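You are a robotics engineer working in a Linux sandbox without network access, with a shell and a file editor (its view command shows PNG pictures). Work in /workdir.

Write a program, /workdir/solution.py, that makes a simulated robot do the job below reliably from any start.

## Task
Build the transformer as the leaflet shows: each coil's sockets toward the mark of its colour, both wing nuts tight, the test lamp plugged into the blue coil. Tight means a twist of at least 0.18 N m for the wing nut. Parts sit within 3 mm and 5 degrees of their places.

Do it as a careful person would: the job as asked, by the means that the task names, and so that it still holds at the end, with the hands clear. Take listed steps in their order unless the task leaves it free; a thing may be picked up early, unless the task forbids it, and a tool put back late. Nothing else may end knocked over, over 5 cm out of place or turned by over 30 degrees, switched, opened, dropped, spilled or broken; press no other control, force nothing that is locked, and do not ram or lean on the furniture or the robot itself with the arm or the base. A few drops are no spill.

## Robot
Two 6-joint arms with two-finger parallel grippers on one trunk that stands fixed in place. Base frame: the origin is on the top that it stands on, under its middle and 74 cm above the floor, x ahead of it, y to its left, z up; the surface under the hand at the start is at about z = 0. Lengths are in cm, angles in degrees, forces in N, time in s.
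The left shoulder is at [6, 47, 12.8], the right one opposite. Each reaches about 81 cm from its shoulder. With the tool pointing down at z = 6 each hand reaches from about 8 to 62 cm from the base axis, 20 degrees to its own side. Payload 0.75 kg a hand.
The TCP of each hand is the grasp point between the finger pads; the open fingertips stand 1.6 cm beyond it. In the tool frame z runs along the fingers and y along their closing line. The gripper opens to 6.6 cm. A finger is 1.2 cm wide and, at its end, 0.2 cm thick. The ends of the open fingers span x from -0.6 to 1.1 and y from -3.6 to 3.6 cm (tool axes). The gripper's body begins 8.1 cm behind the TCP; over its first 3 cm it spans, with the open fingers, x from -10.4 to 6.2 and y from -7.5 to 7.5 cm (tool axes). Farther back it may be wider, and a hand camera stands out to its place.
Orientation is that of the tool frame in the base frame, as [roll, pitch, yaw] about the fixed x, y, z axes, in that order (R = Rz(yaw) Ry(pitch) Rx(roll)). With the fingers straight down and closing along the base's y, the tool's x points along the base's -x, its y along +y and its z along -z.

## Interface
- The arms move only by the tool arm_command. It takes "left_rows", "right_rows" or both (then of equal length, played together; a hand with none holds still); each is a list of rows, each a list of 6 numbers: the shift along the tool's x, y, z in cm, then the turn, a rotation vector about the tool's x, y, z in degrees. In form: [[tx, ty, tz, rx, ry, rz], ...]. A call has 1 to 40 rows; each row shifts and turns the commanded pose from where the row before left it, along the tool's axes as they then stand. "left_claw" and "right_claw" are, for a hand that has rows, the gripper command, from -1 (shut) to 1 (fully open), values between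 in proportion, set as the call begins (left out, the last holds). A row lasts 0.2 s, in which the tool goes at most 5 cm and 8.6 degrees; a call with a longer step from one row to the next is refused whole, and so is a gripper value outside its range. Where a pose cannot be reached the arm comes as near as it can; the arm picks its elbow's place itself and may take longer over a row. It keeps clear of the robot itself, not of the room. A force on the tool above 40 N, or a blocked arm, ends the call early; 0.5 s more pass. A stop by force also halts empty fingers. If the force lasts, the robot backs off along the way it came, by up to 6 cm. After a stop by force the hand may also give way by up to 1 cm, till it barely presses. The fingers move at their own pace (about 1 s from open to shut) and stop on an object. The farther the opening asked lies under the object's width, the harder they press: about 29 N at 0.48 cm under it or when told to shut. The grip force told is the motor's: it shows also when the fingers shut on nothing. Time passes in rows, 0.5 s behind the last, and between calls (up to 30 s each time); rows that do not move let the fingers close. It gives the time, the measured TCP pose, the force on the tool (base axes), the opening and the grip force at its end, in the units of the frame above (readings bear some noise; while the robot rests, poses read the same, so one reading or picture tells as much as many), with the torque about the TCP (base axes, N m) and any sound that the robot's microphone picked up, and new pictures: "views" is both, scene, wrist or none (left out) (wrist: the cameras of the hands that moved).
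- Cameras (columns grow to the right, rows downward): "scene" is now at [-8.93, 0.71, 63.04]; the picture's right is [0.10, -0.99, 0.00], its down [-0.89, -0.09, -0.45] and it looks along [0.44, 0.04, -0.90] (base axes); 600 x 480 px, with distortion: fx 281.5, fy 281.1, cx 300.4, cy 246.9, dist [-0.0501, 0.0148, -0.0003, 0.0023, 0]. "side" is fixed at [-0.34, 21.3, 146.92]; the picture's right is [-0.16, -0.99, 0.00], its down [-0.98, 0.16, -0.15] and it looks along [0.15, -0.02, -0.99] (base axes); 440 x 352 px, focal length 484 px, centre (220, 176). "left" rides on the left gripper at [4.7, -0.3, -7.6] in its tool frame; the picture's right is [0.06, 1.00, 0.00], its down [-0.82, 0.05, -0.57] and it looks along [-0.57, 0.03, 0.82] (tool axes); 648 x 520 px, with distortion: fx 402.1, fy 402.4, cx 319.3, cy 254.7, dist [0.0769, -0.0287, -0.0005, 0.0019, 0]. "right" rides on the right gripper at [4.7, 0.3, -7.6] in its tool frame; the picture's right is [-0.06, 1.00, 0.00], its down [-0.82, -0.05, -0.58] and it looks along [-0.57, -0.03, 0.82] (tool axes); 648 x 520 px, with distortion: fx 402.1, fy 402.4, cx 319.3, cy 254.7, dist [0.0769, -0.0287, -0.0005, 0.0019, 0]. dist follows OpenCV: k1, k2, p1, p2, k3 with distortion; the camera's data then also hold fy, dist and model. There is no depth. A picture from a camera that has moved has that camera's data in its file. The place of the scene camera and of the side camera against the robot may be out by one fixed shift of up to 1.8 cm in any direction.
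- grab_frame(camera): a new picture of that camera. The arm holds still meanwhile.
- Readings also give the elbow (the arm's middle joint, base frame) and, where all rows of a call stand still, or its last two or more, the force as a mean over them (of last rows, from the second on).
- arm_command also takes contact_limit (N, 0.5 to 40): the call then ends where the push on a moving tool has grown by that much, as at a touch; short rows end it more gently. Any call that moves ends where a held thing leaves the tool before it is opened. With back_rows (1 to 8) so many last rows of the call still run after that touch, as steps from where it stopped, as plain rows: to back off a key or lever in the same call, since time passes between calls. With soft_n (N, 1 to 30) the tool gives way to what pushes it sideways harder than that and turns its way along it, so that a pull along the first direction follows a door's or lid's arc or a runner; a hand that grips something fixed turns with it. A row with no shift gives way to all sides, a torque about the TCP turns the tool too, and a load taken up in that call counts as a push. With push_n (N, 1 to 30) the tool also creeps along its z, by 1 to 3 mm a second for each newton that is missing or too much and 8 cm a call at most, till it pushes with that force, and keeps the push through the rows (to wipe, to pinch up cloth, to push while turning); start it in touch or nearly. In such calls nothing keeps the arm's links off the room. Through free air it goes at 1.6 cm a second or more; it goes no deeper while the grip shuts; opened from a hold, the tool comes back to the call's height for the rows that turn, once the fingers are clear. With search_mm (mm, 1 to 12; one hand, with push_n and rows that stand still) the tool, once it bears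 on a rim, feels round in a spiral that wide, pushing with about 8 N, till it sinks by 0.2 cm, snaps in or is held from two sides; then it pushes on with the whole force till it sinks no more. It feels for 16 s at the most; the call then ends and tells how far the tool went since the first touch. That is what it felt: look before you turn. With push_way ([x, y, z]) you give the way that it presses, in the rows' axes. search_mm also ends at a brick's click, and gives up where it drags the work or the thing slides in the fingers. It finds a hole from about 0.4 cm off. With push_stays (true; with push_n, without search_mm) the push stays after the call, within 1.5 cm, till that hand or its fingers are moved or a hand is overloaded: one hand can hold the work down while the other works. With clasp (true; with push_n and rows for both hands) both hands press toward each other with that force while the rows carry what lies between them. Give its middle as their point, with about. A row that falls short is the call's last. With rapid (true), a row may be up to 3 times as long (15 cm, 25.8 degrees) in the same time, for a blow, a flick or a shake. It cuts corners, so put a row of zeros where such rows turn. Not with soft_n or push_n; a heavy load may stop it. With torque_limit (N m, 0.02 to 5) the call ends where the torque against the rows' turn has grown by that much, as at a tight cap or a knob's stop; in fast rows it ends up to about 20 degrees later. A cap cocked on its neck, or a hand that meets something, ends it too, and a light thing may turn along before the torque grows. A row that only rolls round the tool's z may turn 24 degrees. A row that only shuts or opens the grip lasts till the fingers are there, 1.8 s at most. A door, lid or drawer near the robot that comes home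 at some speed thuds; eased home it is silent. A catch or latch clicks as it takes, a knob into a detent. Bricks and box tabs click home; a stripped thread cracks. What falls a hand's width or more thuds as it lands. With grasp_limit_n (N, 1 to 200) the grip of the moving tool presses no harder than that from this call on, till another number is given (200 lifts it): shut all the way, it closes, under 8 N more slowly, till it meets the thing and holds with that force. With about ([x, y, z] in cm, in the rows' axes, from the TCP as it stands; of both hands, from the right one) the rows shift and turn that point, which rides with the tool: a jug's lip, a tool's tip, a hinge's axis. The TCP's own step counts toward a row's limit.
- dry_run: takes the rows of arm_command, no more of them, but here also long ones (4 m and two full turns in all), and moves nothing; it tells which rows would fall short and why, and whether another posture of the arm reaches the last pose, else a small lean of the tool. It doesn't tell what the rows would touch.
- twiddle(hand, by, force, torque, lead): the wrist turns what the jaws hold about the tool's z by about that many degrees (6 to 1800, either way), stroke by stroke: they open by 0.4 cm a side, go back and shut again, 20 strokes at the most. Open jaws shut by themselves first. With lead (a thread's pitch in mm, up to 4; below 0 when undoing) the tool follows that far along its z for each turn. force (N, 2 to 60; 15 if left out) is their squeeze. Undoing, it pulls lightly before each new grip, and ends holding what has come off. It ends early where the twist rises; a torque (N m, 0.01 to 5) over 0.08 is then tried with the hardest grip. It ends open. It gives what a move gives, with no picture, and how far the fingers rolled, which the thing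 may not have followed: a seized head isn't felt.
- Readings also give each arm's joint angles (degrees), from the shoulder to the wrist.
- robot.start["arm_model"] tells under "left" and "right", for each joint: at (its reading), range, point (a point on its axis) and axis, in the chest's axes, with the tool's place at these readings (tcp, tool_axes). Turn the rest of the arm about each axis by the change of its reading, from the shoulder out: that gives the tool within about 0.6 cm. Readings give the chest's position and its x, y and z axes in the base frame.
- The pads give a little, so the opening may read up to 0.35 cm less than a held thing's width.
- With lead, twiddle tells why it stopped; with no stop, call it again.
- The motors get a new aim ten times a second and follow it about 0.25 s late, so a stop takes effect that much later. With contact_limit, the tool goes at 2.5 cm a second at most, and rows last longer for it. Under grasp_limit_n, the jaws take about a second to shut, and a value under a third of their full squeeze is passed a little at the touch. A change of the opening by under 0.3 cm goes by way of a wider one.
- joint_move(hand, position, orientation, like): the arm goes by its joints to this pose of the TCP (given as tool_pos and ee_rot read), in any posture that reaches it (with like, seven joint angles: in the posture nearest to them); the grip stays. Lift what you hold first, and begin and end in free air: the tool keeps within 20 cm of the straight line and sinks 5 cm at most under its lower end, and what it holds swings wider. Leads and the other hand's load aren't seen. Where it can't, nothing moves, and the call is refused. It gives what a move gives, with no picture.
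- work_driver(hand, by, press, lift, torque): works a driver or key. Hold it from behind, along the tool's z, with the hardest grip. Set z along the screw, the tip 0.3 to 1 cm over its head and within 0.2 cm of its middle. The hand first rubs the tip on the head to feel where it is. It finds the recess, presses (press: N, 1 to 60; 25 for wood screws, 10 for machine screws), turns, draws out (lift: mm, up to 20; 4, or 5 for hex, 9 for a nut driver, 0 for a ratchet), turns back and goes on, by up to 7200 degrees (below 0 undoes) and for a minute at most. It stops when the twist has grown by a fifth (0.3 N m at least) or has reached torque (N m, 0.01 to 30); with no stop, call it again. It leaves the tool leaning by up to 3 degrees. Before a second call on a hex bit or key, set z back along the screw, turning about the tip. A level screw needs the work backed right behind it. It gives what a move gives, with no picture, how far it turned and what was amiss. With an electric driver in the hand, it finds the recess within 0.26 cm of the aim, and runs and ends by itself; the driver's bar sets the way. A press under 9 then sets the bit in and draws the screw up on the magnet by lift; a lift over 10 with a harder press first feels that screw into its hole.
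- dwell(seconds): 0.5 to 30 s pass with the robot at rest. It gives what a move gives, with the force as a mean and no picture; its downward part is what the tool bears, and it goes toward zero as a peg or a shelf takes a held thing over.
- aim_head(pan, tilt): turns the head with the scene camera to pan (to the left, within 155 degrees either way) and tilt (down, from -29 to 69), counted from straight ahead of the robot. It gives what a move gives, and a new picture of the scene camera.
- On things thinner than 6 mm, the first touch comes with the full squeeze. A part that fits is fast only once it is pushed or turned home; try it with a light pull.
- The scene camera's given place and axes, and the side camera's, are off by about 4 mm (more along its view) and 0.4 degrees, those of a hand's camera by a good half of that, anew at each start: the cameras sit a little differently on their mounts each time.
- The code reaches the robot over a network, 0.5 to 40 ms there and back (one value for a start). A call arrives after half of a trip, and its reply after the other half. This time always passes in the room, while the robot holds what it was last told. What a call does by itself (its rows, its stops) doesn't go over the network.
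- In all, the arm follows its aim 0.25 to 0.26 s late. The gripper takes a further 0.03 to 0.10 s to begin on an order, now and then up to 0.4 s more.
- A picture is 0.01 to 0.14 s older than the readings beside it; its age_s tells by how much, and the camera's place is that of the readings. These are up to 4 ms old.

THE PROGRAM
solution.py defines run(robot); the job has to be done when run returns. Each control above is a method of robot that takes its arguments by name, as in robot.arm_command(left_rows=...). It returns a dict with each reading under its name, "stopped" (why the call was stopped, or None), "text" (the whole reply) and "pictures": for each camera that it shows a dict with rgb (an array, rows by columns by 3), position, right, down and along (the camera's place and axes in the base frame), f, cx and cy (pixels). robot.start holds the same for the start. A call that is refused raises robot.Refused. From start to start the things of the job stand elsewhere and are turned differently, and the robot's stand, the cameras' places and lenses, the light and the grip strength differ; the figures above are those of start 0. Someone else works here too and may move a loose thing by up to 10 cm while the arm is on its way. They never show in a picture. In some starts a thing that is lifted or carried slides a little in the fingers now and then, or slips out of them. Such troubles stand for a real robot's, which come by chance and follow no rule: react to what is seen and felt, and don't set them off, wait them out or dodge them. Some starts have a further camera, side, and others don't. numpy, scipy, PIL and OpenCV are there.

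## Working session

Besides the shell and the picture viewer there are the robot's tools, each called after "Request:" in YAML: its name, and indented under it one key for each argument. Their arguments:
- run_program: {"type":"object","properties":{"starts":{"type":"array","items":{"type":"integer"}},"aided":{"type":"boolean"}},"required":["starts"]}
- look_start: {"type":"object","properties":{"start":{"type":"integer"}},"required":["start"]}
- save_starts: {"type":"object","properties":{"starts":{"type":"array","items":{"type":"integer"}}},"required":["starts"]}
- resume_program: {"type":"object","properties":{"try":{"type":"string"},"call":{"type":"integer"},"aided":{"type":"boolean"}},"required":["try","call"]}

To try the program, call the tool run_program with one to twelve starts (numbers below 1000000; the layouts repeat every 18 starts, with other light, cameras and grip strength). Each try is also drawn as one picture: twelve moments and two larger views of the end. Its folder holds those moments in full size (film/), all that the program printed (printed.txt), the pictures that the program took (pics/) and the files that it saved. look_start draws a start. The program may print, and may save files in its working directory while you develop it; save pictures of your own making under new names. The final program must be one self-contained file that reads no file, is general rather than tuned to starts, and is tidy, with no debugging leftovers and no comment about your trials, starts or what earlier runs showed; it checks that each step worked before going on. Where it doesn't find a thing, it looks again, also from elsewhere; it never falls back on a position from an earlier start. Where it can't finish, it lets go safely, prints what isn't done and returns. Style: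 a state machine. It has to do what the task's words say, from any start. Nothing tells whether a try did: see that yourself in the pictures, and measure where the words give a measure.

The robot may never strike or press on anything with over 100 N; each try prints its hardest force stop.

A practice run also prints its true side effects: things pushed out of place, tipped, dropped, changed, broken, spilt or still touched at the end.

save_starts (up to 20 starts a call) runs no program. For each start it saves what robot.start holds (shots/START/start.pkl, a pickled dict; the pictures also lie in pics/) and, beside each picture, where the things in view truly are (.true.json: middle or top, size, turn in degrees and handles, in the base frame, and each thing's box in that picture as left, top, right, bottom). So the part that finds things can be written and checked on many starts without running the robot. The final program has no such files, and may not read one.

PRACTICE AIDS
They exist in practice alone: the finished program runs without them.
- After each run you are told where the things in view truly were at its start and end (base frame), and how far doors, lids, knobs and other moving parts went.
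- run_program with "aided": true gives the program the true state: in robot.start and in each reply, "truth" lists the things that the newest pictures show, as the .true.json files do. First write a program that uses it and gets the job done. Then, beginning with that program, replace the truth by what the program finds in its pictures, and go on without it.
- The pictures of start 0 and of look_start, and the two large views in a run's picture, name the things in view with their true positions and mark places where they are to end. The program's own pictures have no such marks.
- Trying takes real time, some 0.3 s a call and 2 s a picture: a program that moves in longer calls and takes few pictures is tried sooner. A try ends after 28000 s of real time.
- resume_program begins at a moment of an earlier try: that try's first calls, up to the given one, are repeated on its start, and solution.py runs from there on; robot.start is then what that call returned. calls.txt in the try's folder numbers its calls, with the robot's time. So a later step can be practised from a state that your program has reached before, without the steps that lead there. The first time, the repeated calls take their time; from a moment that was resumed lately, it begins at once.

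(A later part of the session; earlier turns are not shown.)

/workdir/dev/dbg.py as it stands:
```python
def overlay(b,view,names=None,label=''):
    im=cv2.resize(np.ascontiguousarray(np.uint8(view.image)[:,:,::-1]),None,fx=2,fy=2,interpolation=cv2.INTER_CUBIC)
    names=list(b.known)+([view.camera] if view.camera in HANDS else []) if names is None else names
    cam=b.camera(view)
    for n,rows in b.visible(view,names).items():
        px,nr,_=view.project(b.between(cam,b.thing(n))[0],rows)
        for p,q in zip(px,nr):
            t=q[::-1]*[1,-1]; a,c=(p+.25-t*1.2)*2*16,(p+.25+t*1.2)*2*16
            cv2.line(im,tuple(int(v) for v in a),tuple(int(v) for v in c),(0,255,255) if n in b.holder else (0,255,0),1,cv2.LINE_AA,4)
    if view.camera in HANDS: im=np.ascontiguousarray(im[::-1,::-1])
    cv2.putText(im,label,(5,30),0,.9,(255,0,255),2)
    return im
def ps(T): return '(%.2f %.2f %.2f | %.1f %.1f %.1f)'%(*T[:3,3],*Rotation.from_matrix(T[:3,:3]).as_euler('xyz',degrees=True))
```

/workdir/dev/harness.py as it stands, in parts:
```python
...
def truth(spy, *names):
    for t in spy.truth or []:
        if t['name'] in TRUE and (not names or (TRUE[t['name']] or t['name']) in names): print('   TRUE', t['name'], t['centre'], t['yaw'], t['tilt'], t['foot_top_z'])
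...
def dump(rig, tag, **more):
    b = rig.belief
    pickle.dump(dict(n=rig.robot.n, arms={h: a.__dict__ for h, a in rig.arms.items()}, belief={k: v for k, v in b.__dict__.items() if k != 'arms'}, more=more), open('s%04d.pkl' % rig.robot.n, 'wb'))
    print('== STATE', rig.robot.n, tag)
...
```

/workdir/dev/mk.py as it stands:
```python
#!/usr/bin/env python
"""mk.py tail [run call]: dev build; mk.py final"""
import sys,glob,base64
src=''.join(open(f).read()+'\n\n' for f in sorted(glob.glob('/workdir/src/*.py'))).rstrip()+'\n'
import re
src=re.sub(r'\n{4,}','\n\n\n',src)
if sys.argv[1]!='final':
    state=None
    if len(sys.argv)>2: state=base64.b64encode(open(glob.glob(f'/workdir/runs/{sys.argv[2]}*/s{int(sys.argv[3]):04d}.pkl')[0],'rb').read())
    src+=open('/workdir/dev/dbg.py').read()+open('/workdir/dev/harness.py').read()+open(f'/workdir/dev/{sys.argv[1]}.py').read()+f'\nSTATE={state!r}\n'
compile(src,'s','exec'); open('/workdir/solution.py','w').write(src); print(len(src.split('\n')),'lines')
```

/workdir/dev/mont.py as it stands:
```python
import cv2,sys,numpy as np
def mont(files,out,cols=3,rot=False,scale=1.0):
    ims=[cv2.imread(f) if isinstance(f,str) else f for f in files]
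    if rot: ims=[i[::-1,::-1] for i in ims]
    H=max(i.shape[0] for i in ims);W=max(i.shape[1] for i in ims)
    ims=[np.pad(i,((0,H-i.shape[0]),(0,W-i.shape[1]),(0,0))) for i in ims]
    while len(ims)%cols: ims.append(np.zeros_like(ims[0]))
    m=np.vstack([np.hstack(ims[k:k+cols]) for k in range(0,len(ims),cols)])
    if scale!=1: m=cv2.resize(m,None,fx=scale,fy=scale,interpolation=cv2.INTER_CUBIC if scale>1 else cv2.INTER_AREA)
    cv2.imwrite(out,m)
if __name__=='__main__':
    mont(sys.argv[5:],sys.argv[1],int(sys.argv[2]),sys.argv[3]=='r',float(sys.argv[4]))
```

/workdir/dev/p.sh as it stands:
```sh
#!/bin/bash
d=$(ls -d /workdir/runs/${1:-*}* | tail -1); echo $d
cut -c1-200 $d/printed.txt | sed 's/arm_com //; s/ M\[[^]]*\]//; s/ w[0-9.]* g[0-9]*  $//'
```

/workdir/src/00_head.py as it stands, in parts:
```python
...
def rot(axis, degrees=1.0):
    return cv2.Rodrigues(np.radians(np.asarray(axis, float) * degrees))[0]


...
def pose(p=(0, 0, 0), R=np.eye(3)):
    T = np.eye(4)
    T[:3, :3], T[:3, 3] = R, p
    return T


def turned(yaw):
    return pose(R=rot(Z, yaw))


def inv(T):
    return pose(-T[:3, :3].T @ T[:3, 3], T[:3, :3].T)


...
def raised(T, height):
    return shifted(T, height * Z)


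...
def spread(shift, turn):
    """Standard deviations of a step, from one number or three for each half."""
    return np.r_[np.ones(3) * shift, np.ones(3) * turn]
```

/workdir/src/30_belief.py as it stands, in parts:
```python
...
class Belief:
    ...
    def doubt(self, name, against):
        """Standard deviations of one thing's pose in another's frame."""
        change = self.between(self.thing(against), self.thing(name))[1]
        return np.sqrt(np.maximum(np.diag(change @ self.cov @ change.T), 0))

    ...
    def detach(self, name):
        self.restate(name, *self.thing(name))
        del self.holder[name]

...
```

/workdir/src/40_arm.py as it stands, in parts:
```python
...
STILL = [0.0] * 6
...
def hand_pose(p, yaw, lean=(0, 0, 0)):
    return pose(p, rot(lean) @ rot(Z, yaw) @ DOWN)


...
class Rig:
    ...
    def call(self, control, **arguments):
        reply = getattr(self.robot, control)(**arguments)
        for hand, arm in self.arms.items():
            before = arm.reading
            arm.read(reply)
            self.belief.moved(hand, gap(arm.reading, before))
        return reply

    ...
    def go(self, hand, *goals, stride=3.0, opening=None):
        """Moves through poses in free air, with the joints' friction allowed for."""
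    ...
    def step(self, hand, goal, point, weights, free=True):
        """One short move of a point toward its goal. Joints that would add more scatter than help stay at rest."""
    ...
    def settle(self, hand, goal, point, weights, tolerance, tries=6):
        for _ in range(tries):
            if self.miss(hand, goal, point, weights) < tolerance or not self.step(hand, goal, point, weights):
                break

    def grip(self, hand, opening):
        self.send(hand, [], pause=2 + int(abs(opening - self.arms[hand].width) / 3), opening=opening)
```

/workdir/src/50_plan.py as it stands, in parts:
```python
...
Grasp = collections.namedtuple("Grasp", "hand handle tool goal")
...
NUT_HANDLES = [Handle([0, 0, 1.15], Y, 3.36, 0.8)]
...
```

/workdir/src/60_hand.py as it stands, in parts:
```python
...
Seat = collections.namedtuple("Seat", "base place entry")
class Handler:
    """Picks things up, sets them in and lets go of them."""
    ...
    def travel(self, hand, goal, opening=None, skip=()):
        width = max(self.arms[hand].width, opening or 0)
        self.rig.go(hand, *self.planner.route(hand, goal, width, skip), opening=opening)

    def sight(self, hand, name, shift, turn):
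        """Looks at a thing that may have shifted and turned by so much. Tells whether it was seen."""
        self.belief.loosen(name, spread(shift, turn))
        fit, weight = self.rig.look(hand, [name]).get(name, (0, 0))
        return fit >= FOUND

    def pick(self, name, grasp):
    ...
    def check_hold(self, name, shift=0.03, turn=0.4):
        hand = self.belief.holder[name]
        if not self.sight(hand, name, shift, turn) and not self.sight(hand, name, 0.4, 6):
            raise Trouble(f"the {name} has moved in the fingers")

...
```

```bash
cd /workdir; dev/p.sh | grep -vE "^  #[0-9]+ [0-9]+s [lr] p.*\]$"
```

```text
/workdir/runs/010_start2
===== red coil
  #34 look left stand 0.78/203 board 0.83/35 blue coil 0.91/152 core 0.62/26 red coil 0.11/136
the red coil isn't where it was
     cand red coil 0.46 0.79 116 (32.01 22.45 1.01 | 0.0 -0.0 7.1)
     cand red coil 0.26 0.61 113 (32.05 22.23 0.99 | 0.0 -0.0 5.3)
     cand red coil 0.25 0.39 119 (31.93 22.81 1.02 | -0.0 0.1 11.5)
     cand red coil 0.20 0.31 117 (27.85 25.26 1.00 | 0.0 -0.0 105.1)
     cand red coil 0.20 0.30 129 (29.52 24.98 1.00 | -0.0 -0.0 82.2)
     cand red coil 0.19 0.33 110 (28.62 25.22 1.01 | 0.0 0.0 94.9)
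True
  #37 look left stand 0.72/130 board 0.81/27 blue coil 0.89/29 core 0.54/17 red coil 0.86/139
  #39 look left stand 0.72/19 board 0.84/9 blue coil 0.78/27 red coil 0.72/108
  #45 look left stand 0.65/40 board 0.82/12 blue coil 0.79/10 red coil 0.73/97 | red coil (0.03 -0.02 3.76 | 179.8 -0.0 89.8)
   TRUE red coil [30.7, 22.1, 5.6] -83.0 0 [3.5, 7.7]
  #47 look left stand 0.76/77 board 0.76/31 clamp bar 0.89/82 yoke 0.84/84 lamp 0.59/29 first nut 0.68/74 second nut 0.69/79 red coil 0.71/97 | red coil (0.03 -0.01 3.76 | -179.9 0.0 89.9)
  #49 look left stand 0.69/83 board 0.77/26 clamp bar 0.91/88 core 0.49/14 yoke 0.80/86 lamp 0.84/16 first nut 0.67/76 second nut 0.71/79 red coil 0.73/97 | red coil (0.03 -0.01 3.76 | -179.8 0.0 89.9
     hover (0.00 0.04 4.91 | 0.5 -0.4 -0.1) [0.05 0.05 0.06 0.32 0.25 0.2 ]
     level (0.03 -0.01 4.53 | 0.3 -0.5 -0.0)
     level (-0.02 0.10 4.06 | 0.5 -0.4 -0.0)
     level (-0.01 -0.03 3.75 | 0.1 -0.6 -0.1)
     level (-0.04 -0.00 3.42 | 0.0 -0.6 -0.1)
     level (0.00 -0.05 3.12 | -0.1 -0.7 -0.0)
     level (0.00 0.05 2.09 | 0.8 -0.3 -0.2)
     level (0.00 0.00 1.38 | 0.4 -0.4 0.1)
     level (0.01 0.02 0.71 | 0.1 -0.6 0.1)
     level (0.01 -0.03 0.09 | 0.6 -0.4 0.0)
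     level (0.05 -0.05 0.10 | -0.1 -0.7 0.1)
     level (0.04 -0.08 0.07 | -0.0 -0.6 0.1)
  #66 look left stand 0.55/83 board 0.73/16 clamp bar 0.88/50 core 0.72/56 yoke 0.89/14 first nut 0.73/77 second nut 0.71/78 red coil 0.68/90 | red coil (0.03 -0.02 3.76 | -179.9 -0.1 89.9)
     end (0.03 -0.03 0.06 | 0.1 -0.5 0.2)
  #70 look left stand 0.69/161 board 0.77/38 clamp bar 0.89/88 core 0.75/64 yoke 0.85/96 lamp 0.88/13 first nut 0.69/76 second nut 0.67/79 red coil 0.82/130
True (-0.03 3.68 2.04 | -0.2 0.2 1.9)
   TRUE iron core [26.6, -2.1, 6.4] 90.0 0 [2.8, 10.0]
   TRUE red coil [25.3, 1.6, 6.9] -88.0 0 [4.8, 9.0]
== STATE 70 red coil
===== blue coil
  #72 look left stand 0.73/149 board 0.72/40 red coil 0.78/134 clamp bar 0.77/43 core 0.75/22 yoke 0.62/96 lamp 0.85/12 first nut 0.76/52 blue coil 0.85/124
  #74 look left stand 0.57/101 board 0.80/6 red coil 0.67/89 yoke 0.60/93 blue coil 0.71/102
  #78 look left stand 0.78/97 board 0.58/12 red coil 0.75/102 core 0.51/9 yoke 0.72/58 first nut 0.64/12 blue coil 0.74/96 | blue coil (1.18 -0.04 3.58 | -159.7 -0.6 90.1)
   TRUE blue coil [24.6, 14.3, 5.3] -96.0 1 [3.1, 7.4]
  #80 look left stand 0.60/14 board 0.82/7 blue coil 0.68/96 | blue coil (1.19 -0.03 3.58 | -159.5 -0.3 89.9)
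  #82 look left stand 0.59/15 board 0.61/9 clamp bar 0.87/27 yoke 0.95/10 lamp 0.52/8 blue coil 0.67/96 | blue coil (1.19 -0.03 3.58 | -159.6 -0.3 90.0)
     hover (0.04 -0.14 5.08 | 0.1 -0.4 -0.1) [0.05 0.07 0.06 0.22 0.22 0.2 ]
     level (-0.01 -0.03 4.59 | 0.3 -0.4 0.1)
     level (-0.09 0.01 3.53 | 1.3 -0.0 0.1)
     level (-0.11 0.00 2.19 | 0.8 -0.3 0.1)
     level (-0.03 -0.04 1.43 | 0.3 -0.7 0.0)
     level (-0.07 0.06 0.68 | 0.1 -0.8 0.2)
     level (-0.04 -0.05 0.07 | 0.2 -0.8 0.2)
     level (-0.03 -0.07 0.06 | 0.1 -0.8 0.3)
     level (-0.03 -0.09 0.05 | -0.5 -1.0 0.4)
  #97 look left stand 0.74/42 board 0.71/16 clamp bar 0.92/48 core 0.76/22 yoke 0.79/47 lamp 0.82/23 second nut 0.67/19 blue coil 0.68/86 | blue coil (1.19 -0.04 3.57 | -159.7 -0.3 90.0)
     end (0.01 -0.15 0.00 | -0.5 -1.0 0.5)
  #101 look left stand 0.66/45 board 0.78/26 clamp bar 0.88/70 core 0.80/20 yoke 0.87/60 lamp 0.91/20 first nut 0.71/61 second nut 0.67/78 blue coil 0.81/117
True (0.02 -3.81 2.00 | -0.3 0.2 0.6)
   TRUE iron core [26.6, -2.1, 6.4] 90.0 0 [2.8, 10.0]
   TRUE blue coil [25.3, -5.8, 6.9] -89.0 0 [4.8, 9.0]
== STATE 101 blue coil
===== yoke
  #104 look right board 0.83/13 yoke 0.74/80
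  #106 look right board 0.88/7 yoke 0.66/77
  #111 look right board 0.86/5 yoke 0.78/69 | yoke (-0.04 -0.02 1.88 | -179.7 -1.1 90.0)
   TRUE iron yoke [38.3, -27.5, 4.1] -4.0 0 [3.0, 5.1]
  #113 look right stand 0.77/55 board 0.68/22 red coil 0.81/16 blue coil 0.87/50 yoke 0.73/68 | yoke (-0.04 -0.05 1.85 | -179.0 -2.1 89.9)
  #119 look right stand 0.72/59 board 0.61/18 red coil 0.82/15 blue coil 0.84/52 yoke 0.72/68 | yoke (-0.05 -0.04 1.87 | -179.2 -1.8 90.0)
     hover (-0.00 -0.01 0.78 | 0.3 -0.2 -0.1) [0.04 0.03 0.03 0.28 0.94 0.15]
     level (0.01 0.07 0.35 | 0.2 -0.2 -0.0)
     level (-0.01 0.02 0.10 | 0.3 -0.2 -0.0)
     level (-0.03 -0.03 0.09 | 0.1 -0.2 -0.0)
     level (-0.04 -0.03 0.08 | -0.4 0.1 -0.1)
  #124 look right stand 0.69/61 board 0.61/18 red coil 0.88/12 blue coil 0.84/51 yoke 0.78/68 | yoke (-0.06 -0.03 1.89 | -178.8 -1.5 89.9)
     end (-0.03 -0.03 0.07 | 0.1 -0.2 -0.0)
  #128 look right stand 0.76/88 board 0.73/50 red coil 0.83/111 blue coil 0.91/48 yoke 0.94/74
True (0.01 -0.03 6.64 | 0.3 -0.2 -179.6)
   TRUE iron core [26.6, -2.1, 6.4] 90.0 0 [2.8, 10.0]
   TRUE iron yoke [26.6, -2.0, 10.4] 90.0 0 [9.4, 11.4]
== STATE 128 yoke
===== clamp bar
  #130 look right board 0.84/14 lamp 0.59/7 second nut 0.63/65 clamp bar 0.87/65
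  #132 look right board 0.87/5 second nut 0.55/66 clamp bar 0.92/65
  #136 look right second nut 0.59/71 clamp bar 0.94/58 | clamp bar (-0.14 -0.00 1.75 | 179.6 -0.3 89.9)
   TRUE clamp bar [29.8, -22.5, 4.9] -90.0 0 [4.5, 5.4]
  #138 look right stand 0.88/42 board 0.77/22 red coil 0.79/44 blue coil 0.88/49 clamp bar 0.96/59 | clamp bar (-0.14 -0.02 1.82 | 179.0 -0.1 89.7)
  #143 look right stand 0.83/38 board 0.76/22 red coil 0.75/30 blue coil 0.91/50 clamp bar 0.96/59 | clamp bar (-0.15 -0.02 1.83 | 178.9 -0.1 89.8)
     hover (-0.02 0.03 2.23 | 0.2 -0.3 -0.1) [0.04 0.07 0.05 0.33 1.27 0.15]
     level (-0.01 -0.01 1.82 | 0.0 -0.3 -0.1)
     level (-0.03 -0.02 1.42 | 0.0 -0.3 -0.1)
     level (0.02 -0.04 0.88 | -0.1 -0.3 -0.1)
     level (0.03 -0.01 0.35 | -0.2 -0.3 -0.0)
     level (0.08 -0.02 -0.08 | -0.3 -0.2 0.0)
  #152 look right stand 0.77/47 board 0.65/21 red coil 0.84/19 blue coil 0.87/52 yoke 0.80/14 clamp bar 0.74/53 | clamp bar (-0.14 -0.02 1.84 | 178.5 -0.2 89.8)
     end (0.07 -0.03 -0.11 | -0.7 -0.1 0.0)
  #156 look right stand 0.87/63 board 0.73/54 red coil 0.86/111 blue coil 0.90/52 yoke 0.73/20 clamp bar 0.71/61
True (-0.05 -0.01 8.38 | -1.1 -0.0 180.0)
   TRUE iron core [26.6, -2.1, 6.4] 90.0 0 [2.8, 10.0]
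   TRUE clamp bar [26.5, -2.1, 11.8] 90.0 0 [11.4, 12.2]
== STATE 156 clamp bar
cpu 15.490191257
```

```bash
cd /workdir/runs/010_start2; python /workdir/dev/mont.py /tmp/v/a.png 3 n 0.5 o0049.jpg o0082.jpg o0119.jpg o0143.jpg o0152.jpg o0156.jpg
```

```text
(no output)
```

View /tmp/v/a.png

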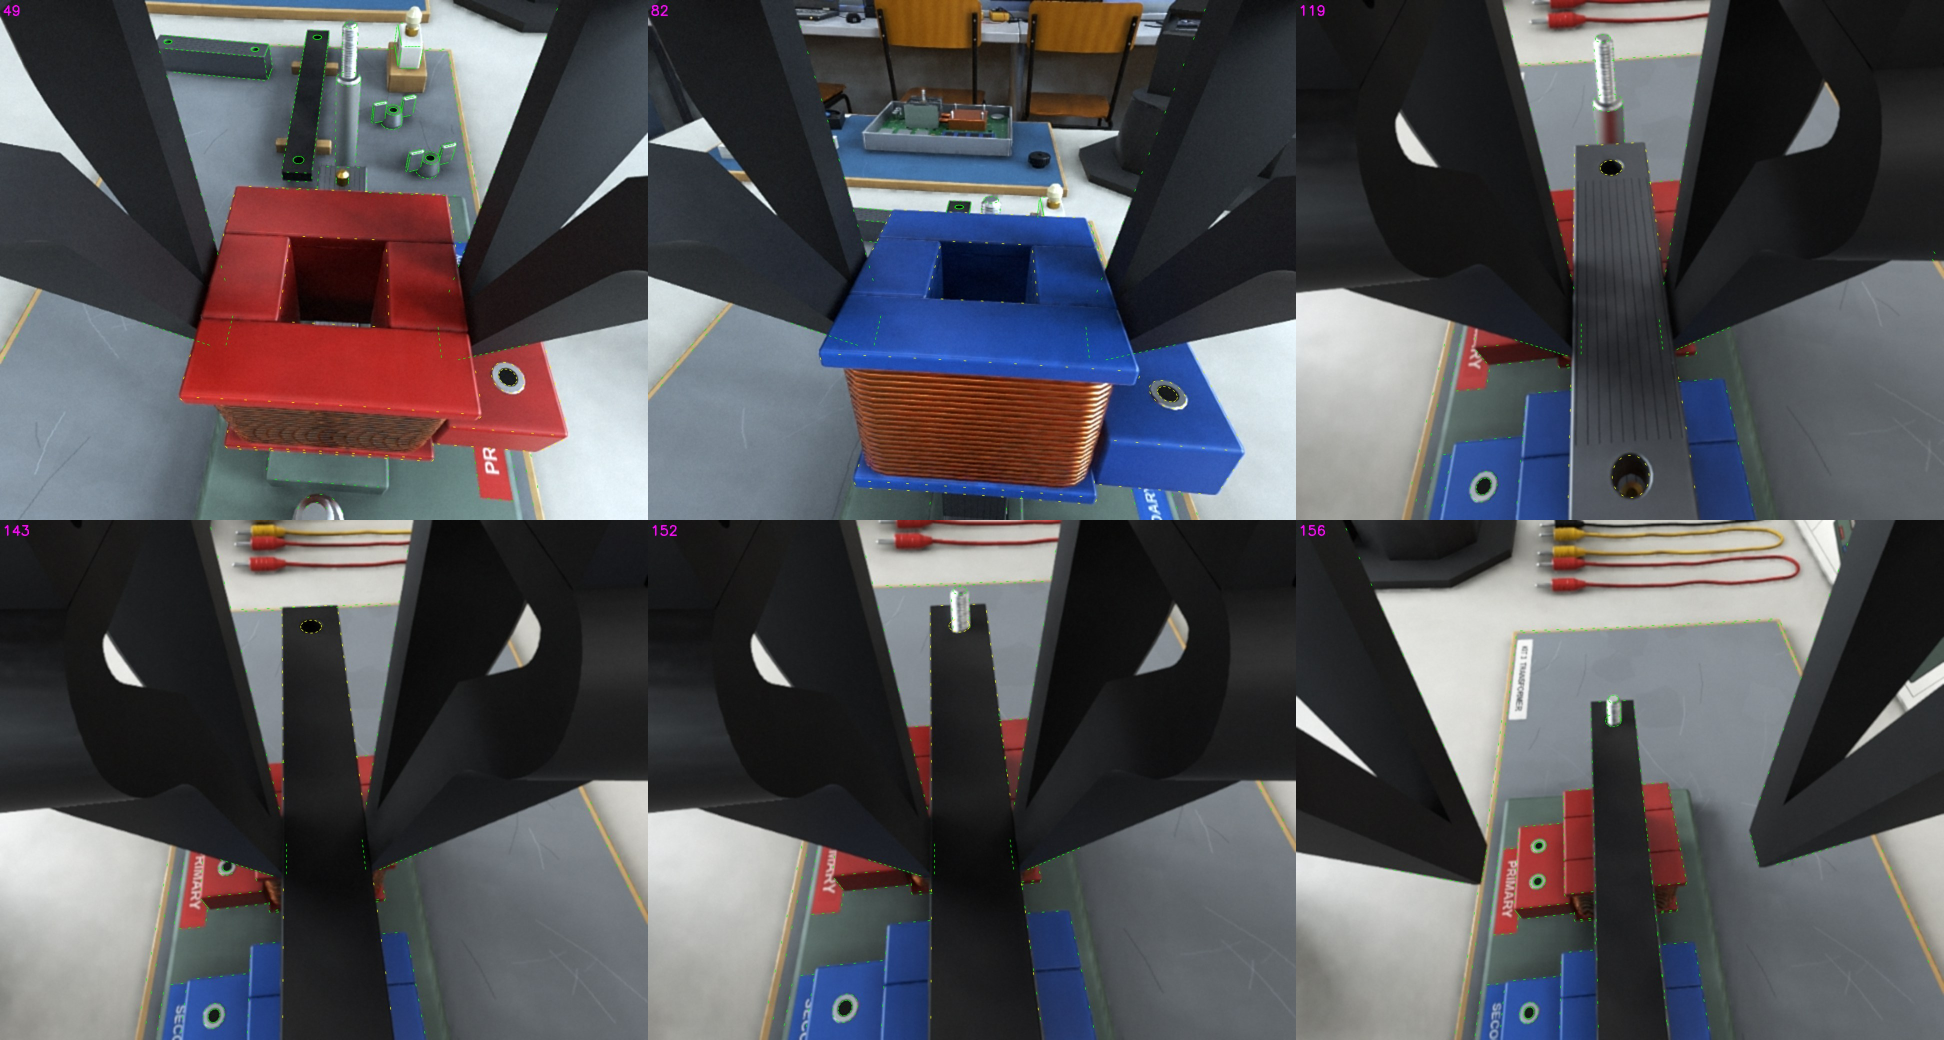

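```bash
cd /workdir; cat > dev/x4.py <<'E'
def main(rig,more):
    b=rig.belief; spy=rig.robot; H=Handler(rig); name='second nut'; h='right'; arm=rig.arms[h]
    seat=Seat('stand',pose([0,-7.8,9.4],rot(Z,0)),1.2)
    g=Grasp(h,NUT_HANDLES[0],hand_pose([0,0,1.97],0),None)
    H.pick(name,g); rig.go(h,raised(b[h],2.5),stride=1); H.check_hold(name,.1,2); truth(spy,'wing nut')
    seat=seat._replace(place=pose([0,-7.8,9.4],rot(Z,170)))
    W=spread([1,1,.35],[.03,.03,.01])
    place=lambda z: raised(b['stand']@seat.place,z)
    tg=lambda z:(place(z)@inv(b.value[name]),place(z)[:3,3],W)
    rel=lambda: ps(inv(place(0))@b[name])
    H.travel(h,tg(3.2)[0]); H.check_hold(name,.08,1.5); print(rel())
    rig.go(h,tg(1.8)[0],stride=.7); rig.settle(h,*tg(1.55),.1,4); H.check_hold(name); rig.settle(h,*tg(1.5),.05); print(rel(),b.doubt(name,'stand')); dump(rig,'hover')
    for z in (1.15,.8,.6,.4):
        rig.step(h,*tg(z),free=False); print(rel())
    H.check_hold(name,.05,1); print(rel()); truth(spy,'wing nut'); dump(rig,'on')
    for k in range(4):
        rig.call('arm_command',right_rows=[[0,0,0,0,0,20]]*4+[STILL]); arm.command=arm.command@turned(80); print(rel())
    H.check_hold(name,.05,1); print(rel()); truth(spy,'wing nut'); dump(rig,'turned')
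    b.detach(name); rig.grip(h,4.4); H.sight(h,name,.05,2); print(rel()); truth(spy,'wing nut')
    rig.call('arm_command',right_rows=[[0,0,0,0,0,-22.5]]*8+[STILL]); arm.command=arm.command@turned(-180)
    H.sight(h,name,.05,2); print(rel()); truth(spy,'wing nut'); dump(rig,'back')
    r=rig.call('twiddle',hand=h,by=720,force=15,torque=0.25,lead=1.0); print(r['text']); print({k:v for k,v in r.items() if not k.startswith(('left','right','text'))})
    H.sight(h,name,.2,20); print(rel()); truth(spy,'wing nut')
E
python dev/mk.py x4 010 156
```

```text
1245 lines
```

Request:
resume_program:
  try: "010_start2"
  call: 156
  aided: true

```text
start 2: the program ran to its end; ended at 302 s after 33 calls; force stops 0; side effects: none; picture: runs/011_start2/film.png
truly, at the start (base frame, cm): iron core middle [35.6, 19.5, 4.6], turned -90.0 degrees; red coil middle [24.5, 22.8, 3.1], turned -82.0 degrees; blue coil middle [24.8, 14.1, 3.1], turned -96.0 degrees; iron yoke middle [38.4, -27.5, 2.0], turned -4.0 degrees; clamp bar middle [29.8, -22.5, 2.2], turned -90.0 degrees; wing nut middle [20.9, -16.0, 2.0], turned -160.0 degrees; wing nut middle [23.3, -21.2, 2.0], turned -160.0 degrees; test lamp middle [22.1, -27.5, 3.8], turned -90.0 degrees; core stand middle [25.3, -2.0, 7.2], turned -90.0 degrees; grey work board middle [30.6, -2.0, 1.3], turned -90.0 degrees; red patch lead middle [37.0, 38.0, 0.2]; red banana plug middle [22.0, 36.0, 0.6], turned 94.0 degrees; knurled nut middle [21.9, -44.5, 1.7], turned 180.0 degrees; red banana plug middle [22.0, 40.0, 0.6], turned 117.0 degrees; transformer leaflet middle [60.6, 36.5, 13.3], turned -90.0 degrees; yellow banana plug middle [22.0, 42.4, 0.6], turned -95.0 degrees
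truly, at the end (base frame, cm): iron core middle [26.6, -2.1, 6.4], turned 90.0 degrees; red coil middle [25.3, 1.6, 6.9], turned -88.0 degrees; blue coil middle [25.3, -5.8, 6.9], turned -89.0 degrees; iron yoke middle [26.6, -2.0, 10.4], turned 90.0 degrees; clamp bar middle [26.5, -2.1, 11.8], turned 90.0 degrees; wing nut middle [20.9, -16.0, 2.0], turned -160.0 degrees; wing nut middle [26.6, -9.8, 13.6], turned 83.0 degrees; test lamp middle [22.1, -27.5, 3.8], turned -90.0 degrees; core stand middle [25.3, -2.0, 7.2], turned -90.0 degrees; grey work board middle [30.6, -2.0, 1.3], turned -90.0 degrees; red banana plug middle [22.0, 36.0, 0.6], turned 94.0 degrees; red banana plug middle [22.0, 40.0, 0.6], turned 117.0 degrees; red patch lead middle [37.0, 38.0, 0.2]; yellow banana plug middle [22.0, 42.4, 0.6], turned -95.0 degrees; yellow banana plug middle [22.0, 46.4, 0.6], turned 91.0 degrees; yellow patch lead middle [37.0, 44.4, 0.2]
, 'truth': [{'name': 'iron core', 'centre': [26.6, -2.1, 6.4], 'size': [9.4, 2.0, 7.2], 'yaw': 90.0, 'tilt': 0, 'foot_top_z': [2.8, 10.0]}, {'name': 'red coil', 'centre': [25.3, 1.6, 6.9], 'size': [5.2, 7.9, 4.2], 'yaw': -88.0, 'tilt': 0, 'foot_top_z': [4.8, 9.0]}, {'name': 'blue coil', 'centre': [25.3, -5.8, 6.9], 'size': [5.2, 7.9, 4.2], 'yaw': -89.0, 'tilt': 0, 'foot_top_z': [4.8, 9.0]}, {'name': 'iron yoke', 'centre': [26.6, -2.0, 10.4], 'size': [9.4, 2.0, 2.0], 'yaw': 90.0, 'tilt': 0, 'foot_top_z': [9.4, 11.4]}, {'name': 'clamp bar', 'centre': [26.5, -2.1, 11.8], 'size': [18.0, 2.0, 0.8], 'yaw': 90.0, 'tilt': 0, 'foot_top_z': [11.4, 12.2]}, {'name': 'wing nut', 'centre': [20.9, -16.0, 2.0], 'size': [3.4, 1.6, 2.0], 'yaw': -160.0, 'tilt': 0, 'foot_top_z': [1.0, 3.0]}, {'name': 'wing nut', 'centre': [26.6, -9.8, 13.6], 'size':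 [3.4, 1.6, 2.0], 'yaw': 83.0, 'tilt': 0, 'foot_top_z': [12.6, 14.6]}, {'name': 'test lamp', 'centre': [22.1, -27.5, 3.8], 'size': [3.6, 1.7, 4.9], 'yaw': -90.0, 'tilt': 0, 'foot_top_z': [1.3, 6.2]}, {'name': 'core stand', 'centre': [25.3, -2.0, 7.2], 'size': [20.0, 12.5, 12.4], 'yaw': -90.0, 'tilt': 0, 'foot_top_z': [1.0, 13.4]}, {'name': 'grey work board', 'centre': [30.6, -2.0, 1.3], 'size': [60.0, 26.0, 2.6], 'yaw': -90.0, 'tilt': 0, 'foot_top_z': [0.0, 2.6]}, {'name': 'red banana plug', 'centre': [22.0, 36.0, 0.6], 'size': [1.2, 1.2, 5.4], 'yaw': 94.0, 'tilt': 90, 'foot_top_z': [0.0, 1.2]}, {'name': 'red banana plug', 'centre': [22.0, 40.0, 0.6], 'size': [1.2, 1.2, 5.4], 'yaw': 117.0, 'tilt': 90, 'foot_top_z': [0.0, 1.2]}, {'name': 'red patch lead', 'centre': [37.0, 38.0, 0.2], 'corners': [[24.5, 36.0, 0.6], [48.0, 36.7, 0.2], [48.2, 39.5, 0.2], [24.5, 40.0, 0.6]], 'top_z': 0.6}, {'name': 'yellow banana plug', 'centre': [22.0, 42.4, 0.6], 'size': [1.2, 1.2, 5.4], 'yaw': -95.0, 'tilt': 90, 'foot_top_z': [0.0, 1.2]}, {'name': 'yellow banana plug', 'centre': [22.0, 46.4, 0.6], 'size': [1.2, 1.2, 5.4], 'yaw': 91.0, 'tilt': 90, 'foot_top_z': [0.0, 1.2]}, {'name': 'yellow patch lead', 'centre': [37.0, 44.4, 0.2], 'corners': [[24.5, 42.4, 0.6], [47.9, 43.1, 0.2], [47.6, 45.9, 0.2], [24.5, 46.4, 0.6]], 'top_z': 0.6}], 'pictures': {}}
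  #189 look right board 0.77/21 red coil 0.72/4 blue coil 0.44/34 clamp bar 0.64/28 core 0.40/5 yoke 0.78/9 first nut 0.78/9 second nut 0.52/69
(0.13 0.02 0.69 | 1.1 -1.6 100.3)
   TRUE wing nut [20.9, -16.0, 2.0] -160.0 0 [1.0, 3.0]
   TRUE wing nut [26.6, -9.8, 13.6] 83.0 0 [12.6, 14.6]
cpu 4.731054051
```

```bash
cd /workdir; cut -c1-250 $(ls -d runs/* | tail -1)/printed.txt
```

```text
  #157 192s arm_com r p[23.82, -21.6, 8.4] F[3.1, 5.8, 0.2] M[-0.16, 0.05, 0.01] w6.59 g0  
  #158 look right stand 0.76/115 board 0.80/26 blue coil 0.76/88 first nut 0.79/74 second nut 0.77/69
  #159 194s arm_com r p[23.76, -21.66, 3.61] F[-0.2, 0.6, 3.0] M[-0.1, 0.13, -0.01] w5.00 g0  
  #160 look right stand 0.62/32 board 0.74/12 first nut 0.70/71 second nut 0.70/70
  #161 195s arm_com r p[23.76, -21.64, 2.97] F[-0.4, -0.2, 2.4] M[-0.13, 0.06, 0.03] w5.00 g0  
  #162 197s arm_com r p[23.76, -21.63, 2.95] F[0.6, -0.9, 1.3] M[-0.05, -0.02, 0.05] w3.29 g30  
  #163 198s arm_com r p[23.71, -21.69, 5.77] F[-0.8, -0.2, -3.9] M[0.1, -0.12, 0.06] w3.29 g31  
  #164 look right stand 0.75/58 board 0.78/18 blue coil 0.65/6 first nut 0.77/71 second nut 0.70/58 | second nut (0.14 -0.02 1.77 | 178.8 -0.0 -179.3)
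   TRUE wing nut [20.9, -16.0, 2.0] -160.0 0 [1.0, 3.0]
   TRUE wing nut [23.3, -21.2, 4.9] -160.0 1 [3.8, 5.9]
  #165 202s arm_com r p[26.99, -10.31, 16.76] F[-1.0, -3.7, -0.4] M[-0.13, 0.14, 0.0] w3.29 g30  
  #166 look right stand 0.45/32 board 0.66/8 red coil 0.77/11 blue coil 0.63/30 clamp bar 0.29/33 core 0.57/6 yoke 0.76/20 first nut 0.69/57 second nut 0.72/58 | second nut (0.16 -0.02 1.75 | 178.6 -0.5 -179.9)
(0.02 0.03 2.74 | 0.6 -0.1 0.3)
  #167 203s arm_com r p[26.97, -10.18, 15.86] F[3.8, 7.8, 0.5] M[-0.16, 0.01, 0.02] w3.29 g30  
  #168 204s arm_com r p[26.94, -10.26, 15.39] F[-2.9, -4.9, 2.0] M[0.15, -0.07, 0.01] w3.29 g30  
  #169 look right stand 0.27/29 board 0.76/7 red coil 0.54/8 blue coil 0.68/26 clamp bar 0.27/30 core 0.50/5 yoke 0.79/18 first nut 0.76/46 second nut 0.73/58 | second nut (0.16 -0.02 1.74 | 179.0 -0.4 -180.0)
  #170 206s arm_com r p[27.12, -10.25, 15.52] F[3.4, 6.2, 0.1] M[-0.16, 0.02, -0.02] w3.29 g30  
  #171 207s arm_com r p[27.05, -10.26, 15.55] F[1.5, 2.5, -0.2] M[0.07, -0.1, 0.01] w3.29 g30  
  #172 208s arm_com r p[27.05, -10.27, 15.56] F[2.3, 3.4, -0.5] M[-0.02, -0.07, 0.04] w3.29 g30  
  #173 209s arm_com r p[27.04, -10.27, 15.56] F[1.8, 4.3, -0.3] M[-0.03, -0.01, 0.01] w3.29 g29  
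(-0.02 -0.03 1.56 | 0.9 -0.0 -0.2) [0.05 0.05 0.06 0.56 0.48 0.45]
== STATE 173 hover
  #174 210s arm_com r p[27.05, -10.29, 15.18] F[5.1, 8.7, 1.2] M[-0.08, 0.13, -0.04] w3.29 g31  
(-0.03 -0.02 1.18 | 0.6 0.0 -0.1)
  #175 210s arm_com r p[27.12, -10.27, 14.82] F[-2.0, -4.6, 3.7] M[0.36, -0.13, 0.03] w3.30 g30  
(-0.10 -0.04 0.82 | 0.9 -0.0 -0.1)
  #176 211s arm_com r p[27.12, -10.28, 14.82] F[-2.1, -5.1, 2.8] M[0.3, -0.24, 0.0] w3.30 g30  
(-0.10 -0.03 0.82 | 1.0 -0.2 -0.1)
  #177 212s arm_com r p[27.11, -10.3, 14.77] F[6.8, 10.1, 3.6] M[-0.27, 0.05, 0.01] w3.29 g30  
(-0.10 -0.04 0.79 | -0.1 0.1 -0.2)
  #178 look right stand 0.34/30 board 0.47/8 red coil 0.66/8 blue coil 0.72/33 clamp bar 0.32/24 core 0.54/4 yoke 0.80/18 first nut 0.65/31 second nut 0.75/58 | second nut (0.17 -0.02 1.73 | 178.9 -0.7 179.5)
(-0.08 -0.04 0.78 | -0.1 0.4 0.3)
   TRUE wing nut [20.9, -16.0, 2.0] -160.0 0 [1.0, 3.0]
   TRUE wing nut [26.6, -9.8, 13.8] -100.0 0 [12.8, 14.8]
== STATE 178 on
  #179 214s arm_com r p[27.11, -10.29, 14.75] F[4.6, 5.9, -2.0] M[0.12, 0.19, 0.06] w3.29 g30  
(-0.01 0.15 0.82 | -0.6 1.1 -79.4)
  #180 216s arm_com r p[27.13, -10.32, 14.74] F[1.8, 1.2, -4.5] M[0.35, -0.19, 0.07] w3.29 g30  
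(0.15 0.10 0.83 | -1.4 1.3 -159.6)
  #181 217s arm_com r p[27.11, -10.34, 14.73] F[3.7, 5.3, 0.3] M[-0.02, -0.08, 0.03] w3.29 g30  
(0.10 -0.09 0.82 | -1.9 0.5 120.8)
  #182 219s arm_com r p[27.09, -10.34, 14.72] F[4.6, 9.0, 4.2] M[-0.09, 0.15, 0.05] w3.29 g30  ['right hand out of reach, approached as far as the arm can: row 3 (row 3: joint 6 at its end (1 is at the shoulder); short by 0.1 cm and 20.0 degrees)']
(0.01 -0.12 0.81 | -1.7 0.1 81.0)
  #183 look right stand 0.68/30 board 0.73/23 blue coil 0.89/80 clamp bar 0.61/19 lamp 0.85/33 first nut 0.63/12 second nut 0.68/58 | second nut (0.21 -0.01 1.67 | 179.5 -1.0 179.9)
(-0.07 -0.14 0.89 | -1.2 0.4 80.7)
   TRUE wing nut [20.9, -16.0, 2.0] -160.0 0 [1.0, 3.0]
   TRUE wing nut [26.6, -9.8, 13.7] -19.0 0 [12.7, 14.8]
== STATE 183 turned
  #184 220s arm_com r p[27.04, -10.4, 14.71] F[2.5, 4.0, -0.4] M[0.09, -0.14, 0.02] w4.40 g0  
  #185 look right stand 0.73/29 board 0.72/26 blue coil 0.89/80 clamp bar 0.67/19 lamp 0.85/33 first nut 0.46/21 second nut 0.56/73
(-0.07 -0.06 0.71 | -0.2 1.7 81.5)
   TRUE wing nut [20.9, -16.0, 2.0] -160.0 0 [1.0, 3.0]
   TRUE wing nut [26.6, -9.8, 13.7] -19.0 0 [12.7, 14.7]
  #186 223s arm_com r p[26.95, -10.47, 14.64] F[2.3, 2.5, -0.3] M[0.09, -0.14, -0.01] w4.40 g0  
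  #187 look right stand 0.81/59 board 0.78/40 red coil 0.79/25 blue coil 0.80/58 clamp bar 0.57/73 second nut 0.68/72
(-0.02 0.03 0.63 | -0.0 0.1 82.1)
   TRUE wing nut [20.9, -16.0, 2.0] -160.0 0 [1.0, 3.0]
   TRUE wing nut [26.6, -9.8, 13.7] -19.0 0 [12.7, 14.7]
== STATE 187 back
  #188 302s twiddle r p[27.31, -10.38, 14.53] F[2.1, 2.6, 2.2] M[-0.14, 0.04, -0.02] w6.59 g0  ['fingers rolled: 650.0', 'strokes: 6']
time_s: 302.1
left_tool_pos: [25.49, 23.52, 20.6]
left_ee_rot: [-178.0, 2.9, 112.8]
left_contact_force: [0.3, -1.2, 0.7]
left_mean force: [-0.04, 0.09, 0.04]
left_moment: [0.0, -0.04, 0.01]
left_grip_width: 6.59
left_grip_force: 0.1
left_joint angles: [48.5, -11.4, 0.0, 106.9, 2.8, 82.5, -19.2]
left_elbow: [5.91, 47.09, 43.41]
right_tool_pos: [27.31, -10.38, 14.53]
right_ee_rot: [-177.4, 0.5, 165.1]
right_contact_force: [2.1, 2.6, 2.2]
right_mean force: [1.84, 3.39, 2.38]
right_moment: [-0.14, 0.04, -0.02]
right_grip_width: 6.59
right_grip_force: 0.1
right_joint angles: [60.4, 15.4, 0.0, 85.4, -1.1, 81.5, 75.5]
right_elbow: [12.79, -35.1, 40.11]
chest position: [-0.0, 0.01, 12.8]
chest axes: [[1.0, 0.0, 0.0], [0.0, 1.0, 0.0], [0.0, 0.0, 1.0]]
head pan, tilt: [-17.3, 63.9]
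fingers rolled: 650.0
strokes: 6
{'stopped': None, 'time_s': 302.1, 'chest position': [-0.0, 0.01, 12.8], 'chest axes': [[1.0, 0.0, 0.0], [0.0, 1.0, 0.0], [0.0, 0.0, 1.0]], 'head pan, tilt': [-17.3, 63.9], 'fingers rolled': 650.0, 'strokes': 6, 'truth': [{'name': 'iron core', 'centr
  #189 look right board 0.77/21 red coil 0.72/4 blue coil 0.44/34 clamp bar 0.64/28 core 0.40/5 yoke 0.78/9 first nut 0.78/9 second nut 0.52/69
(0.13 0.02 0.69 | 1.1 -1.6 100.3)
   TRUE wing nut [20.9, -16.0, 2.0] -160.0 0 [1.0, 3.0]
   TRUE wing nut [26.6, -9.8, 13.6] 83.0 0 [12.6, 14.6]
cpu 4.731054051
```

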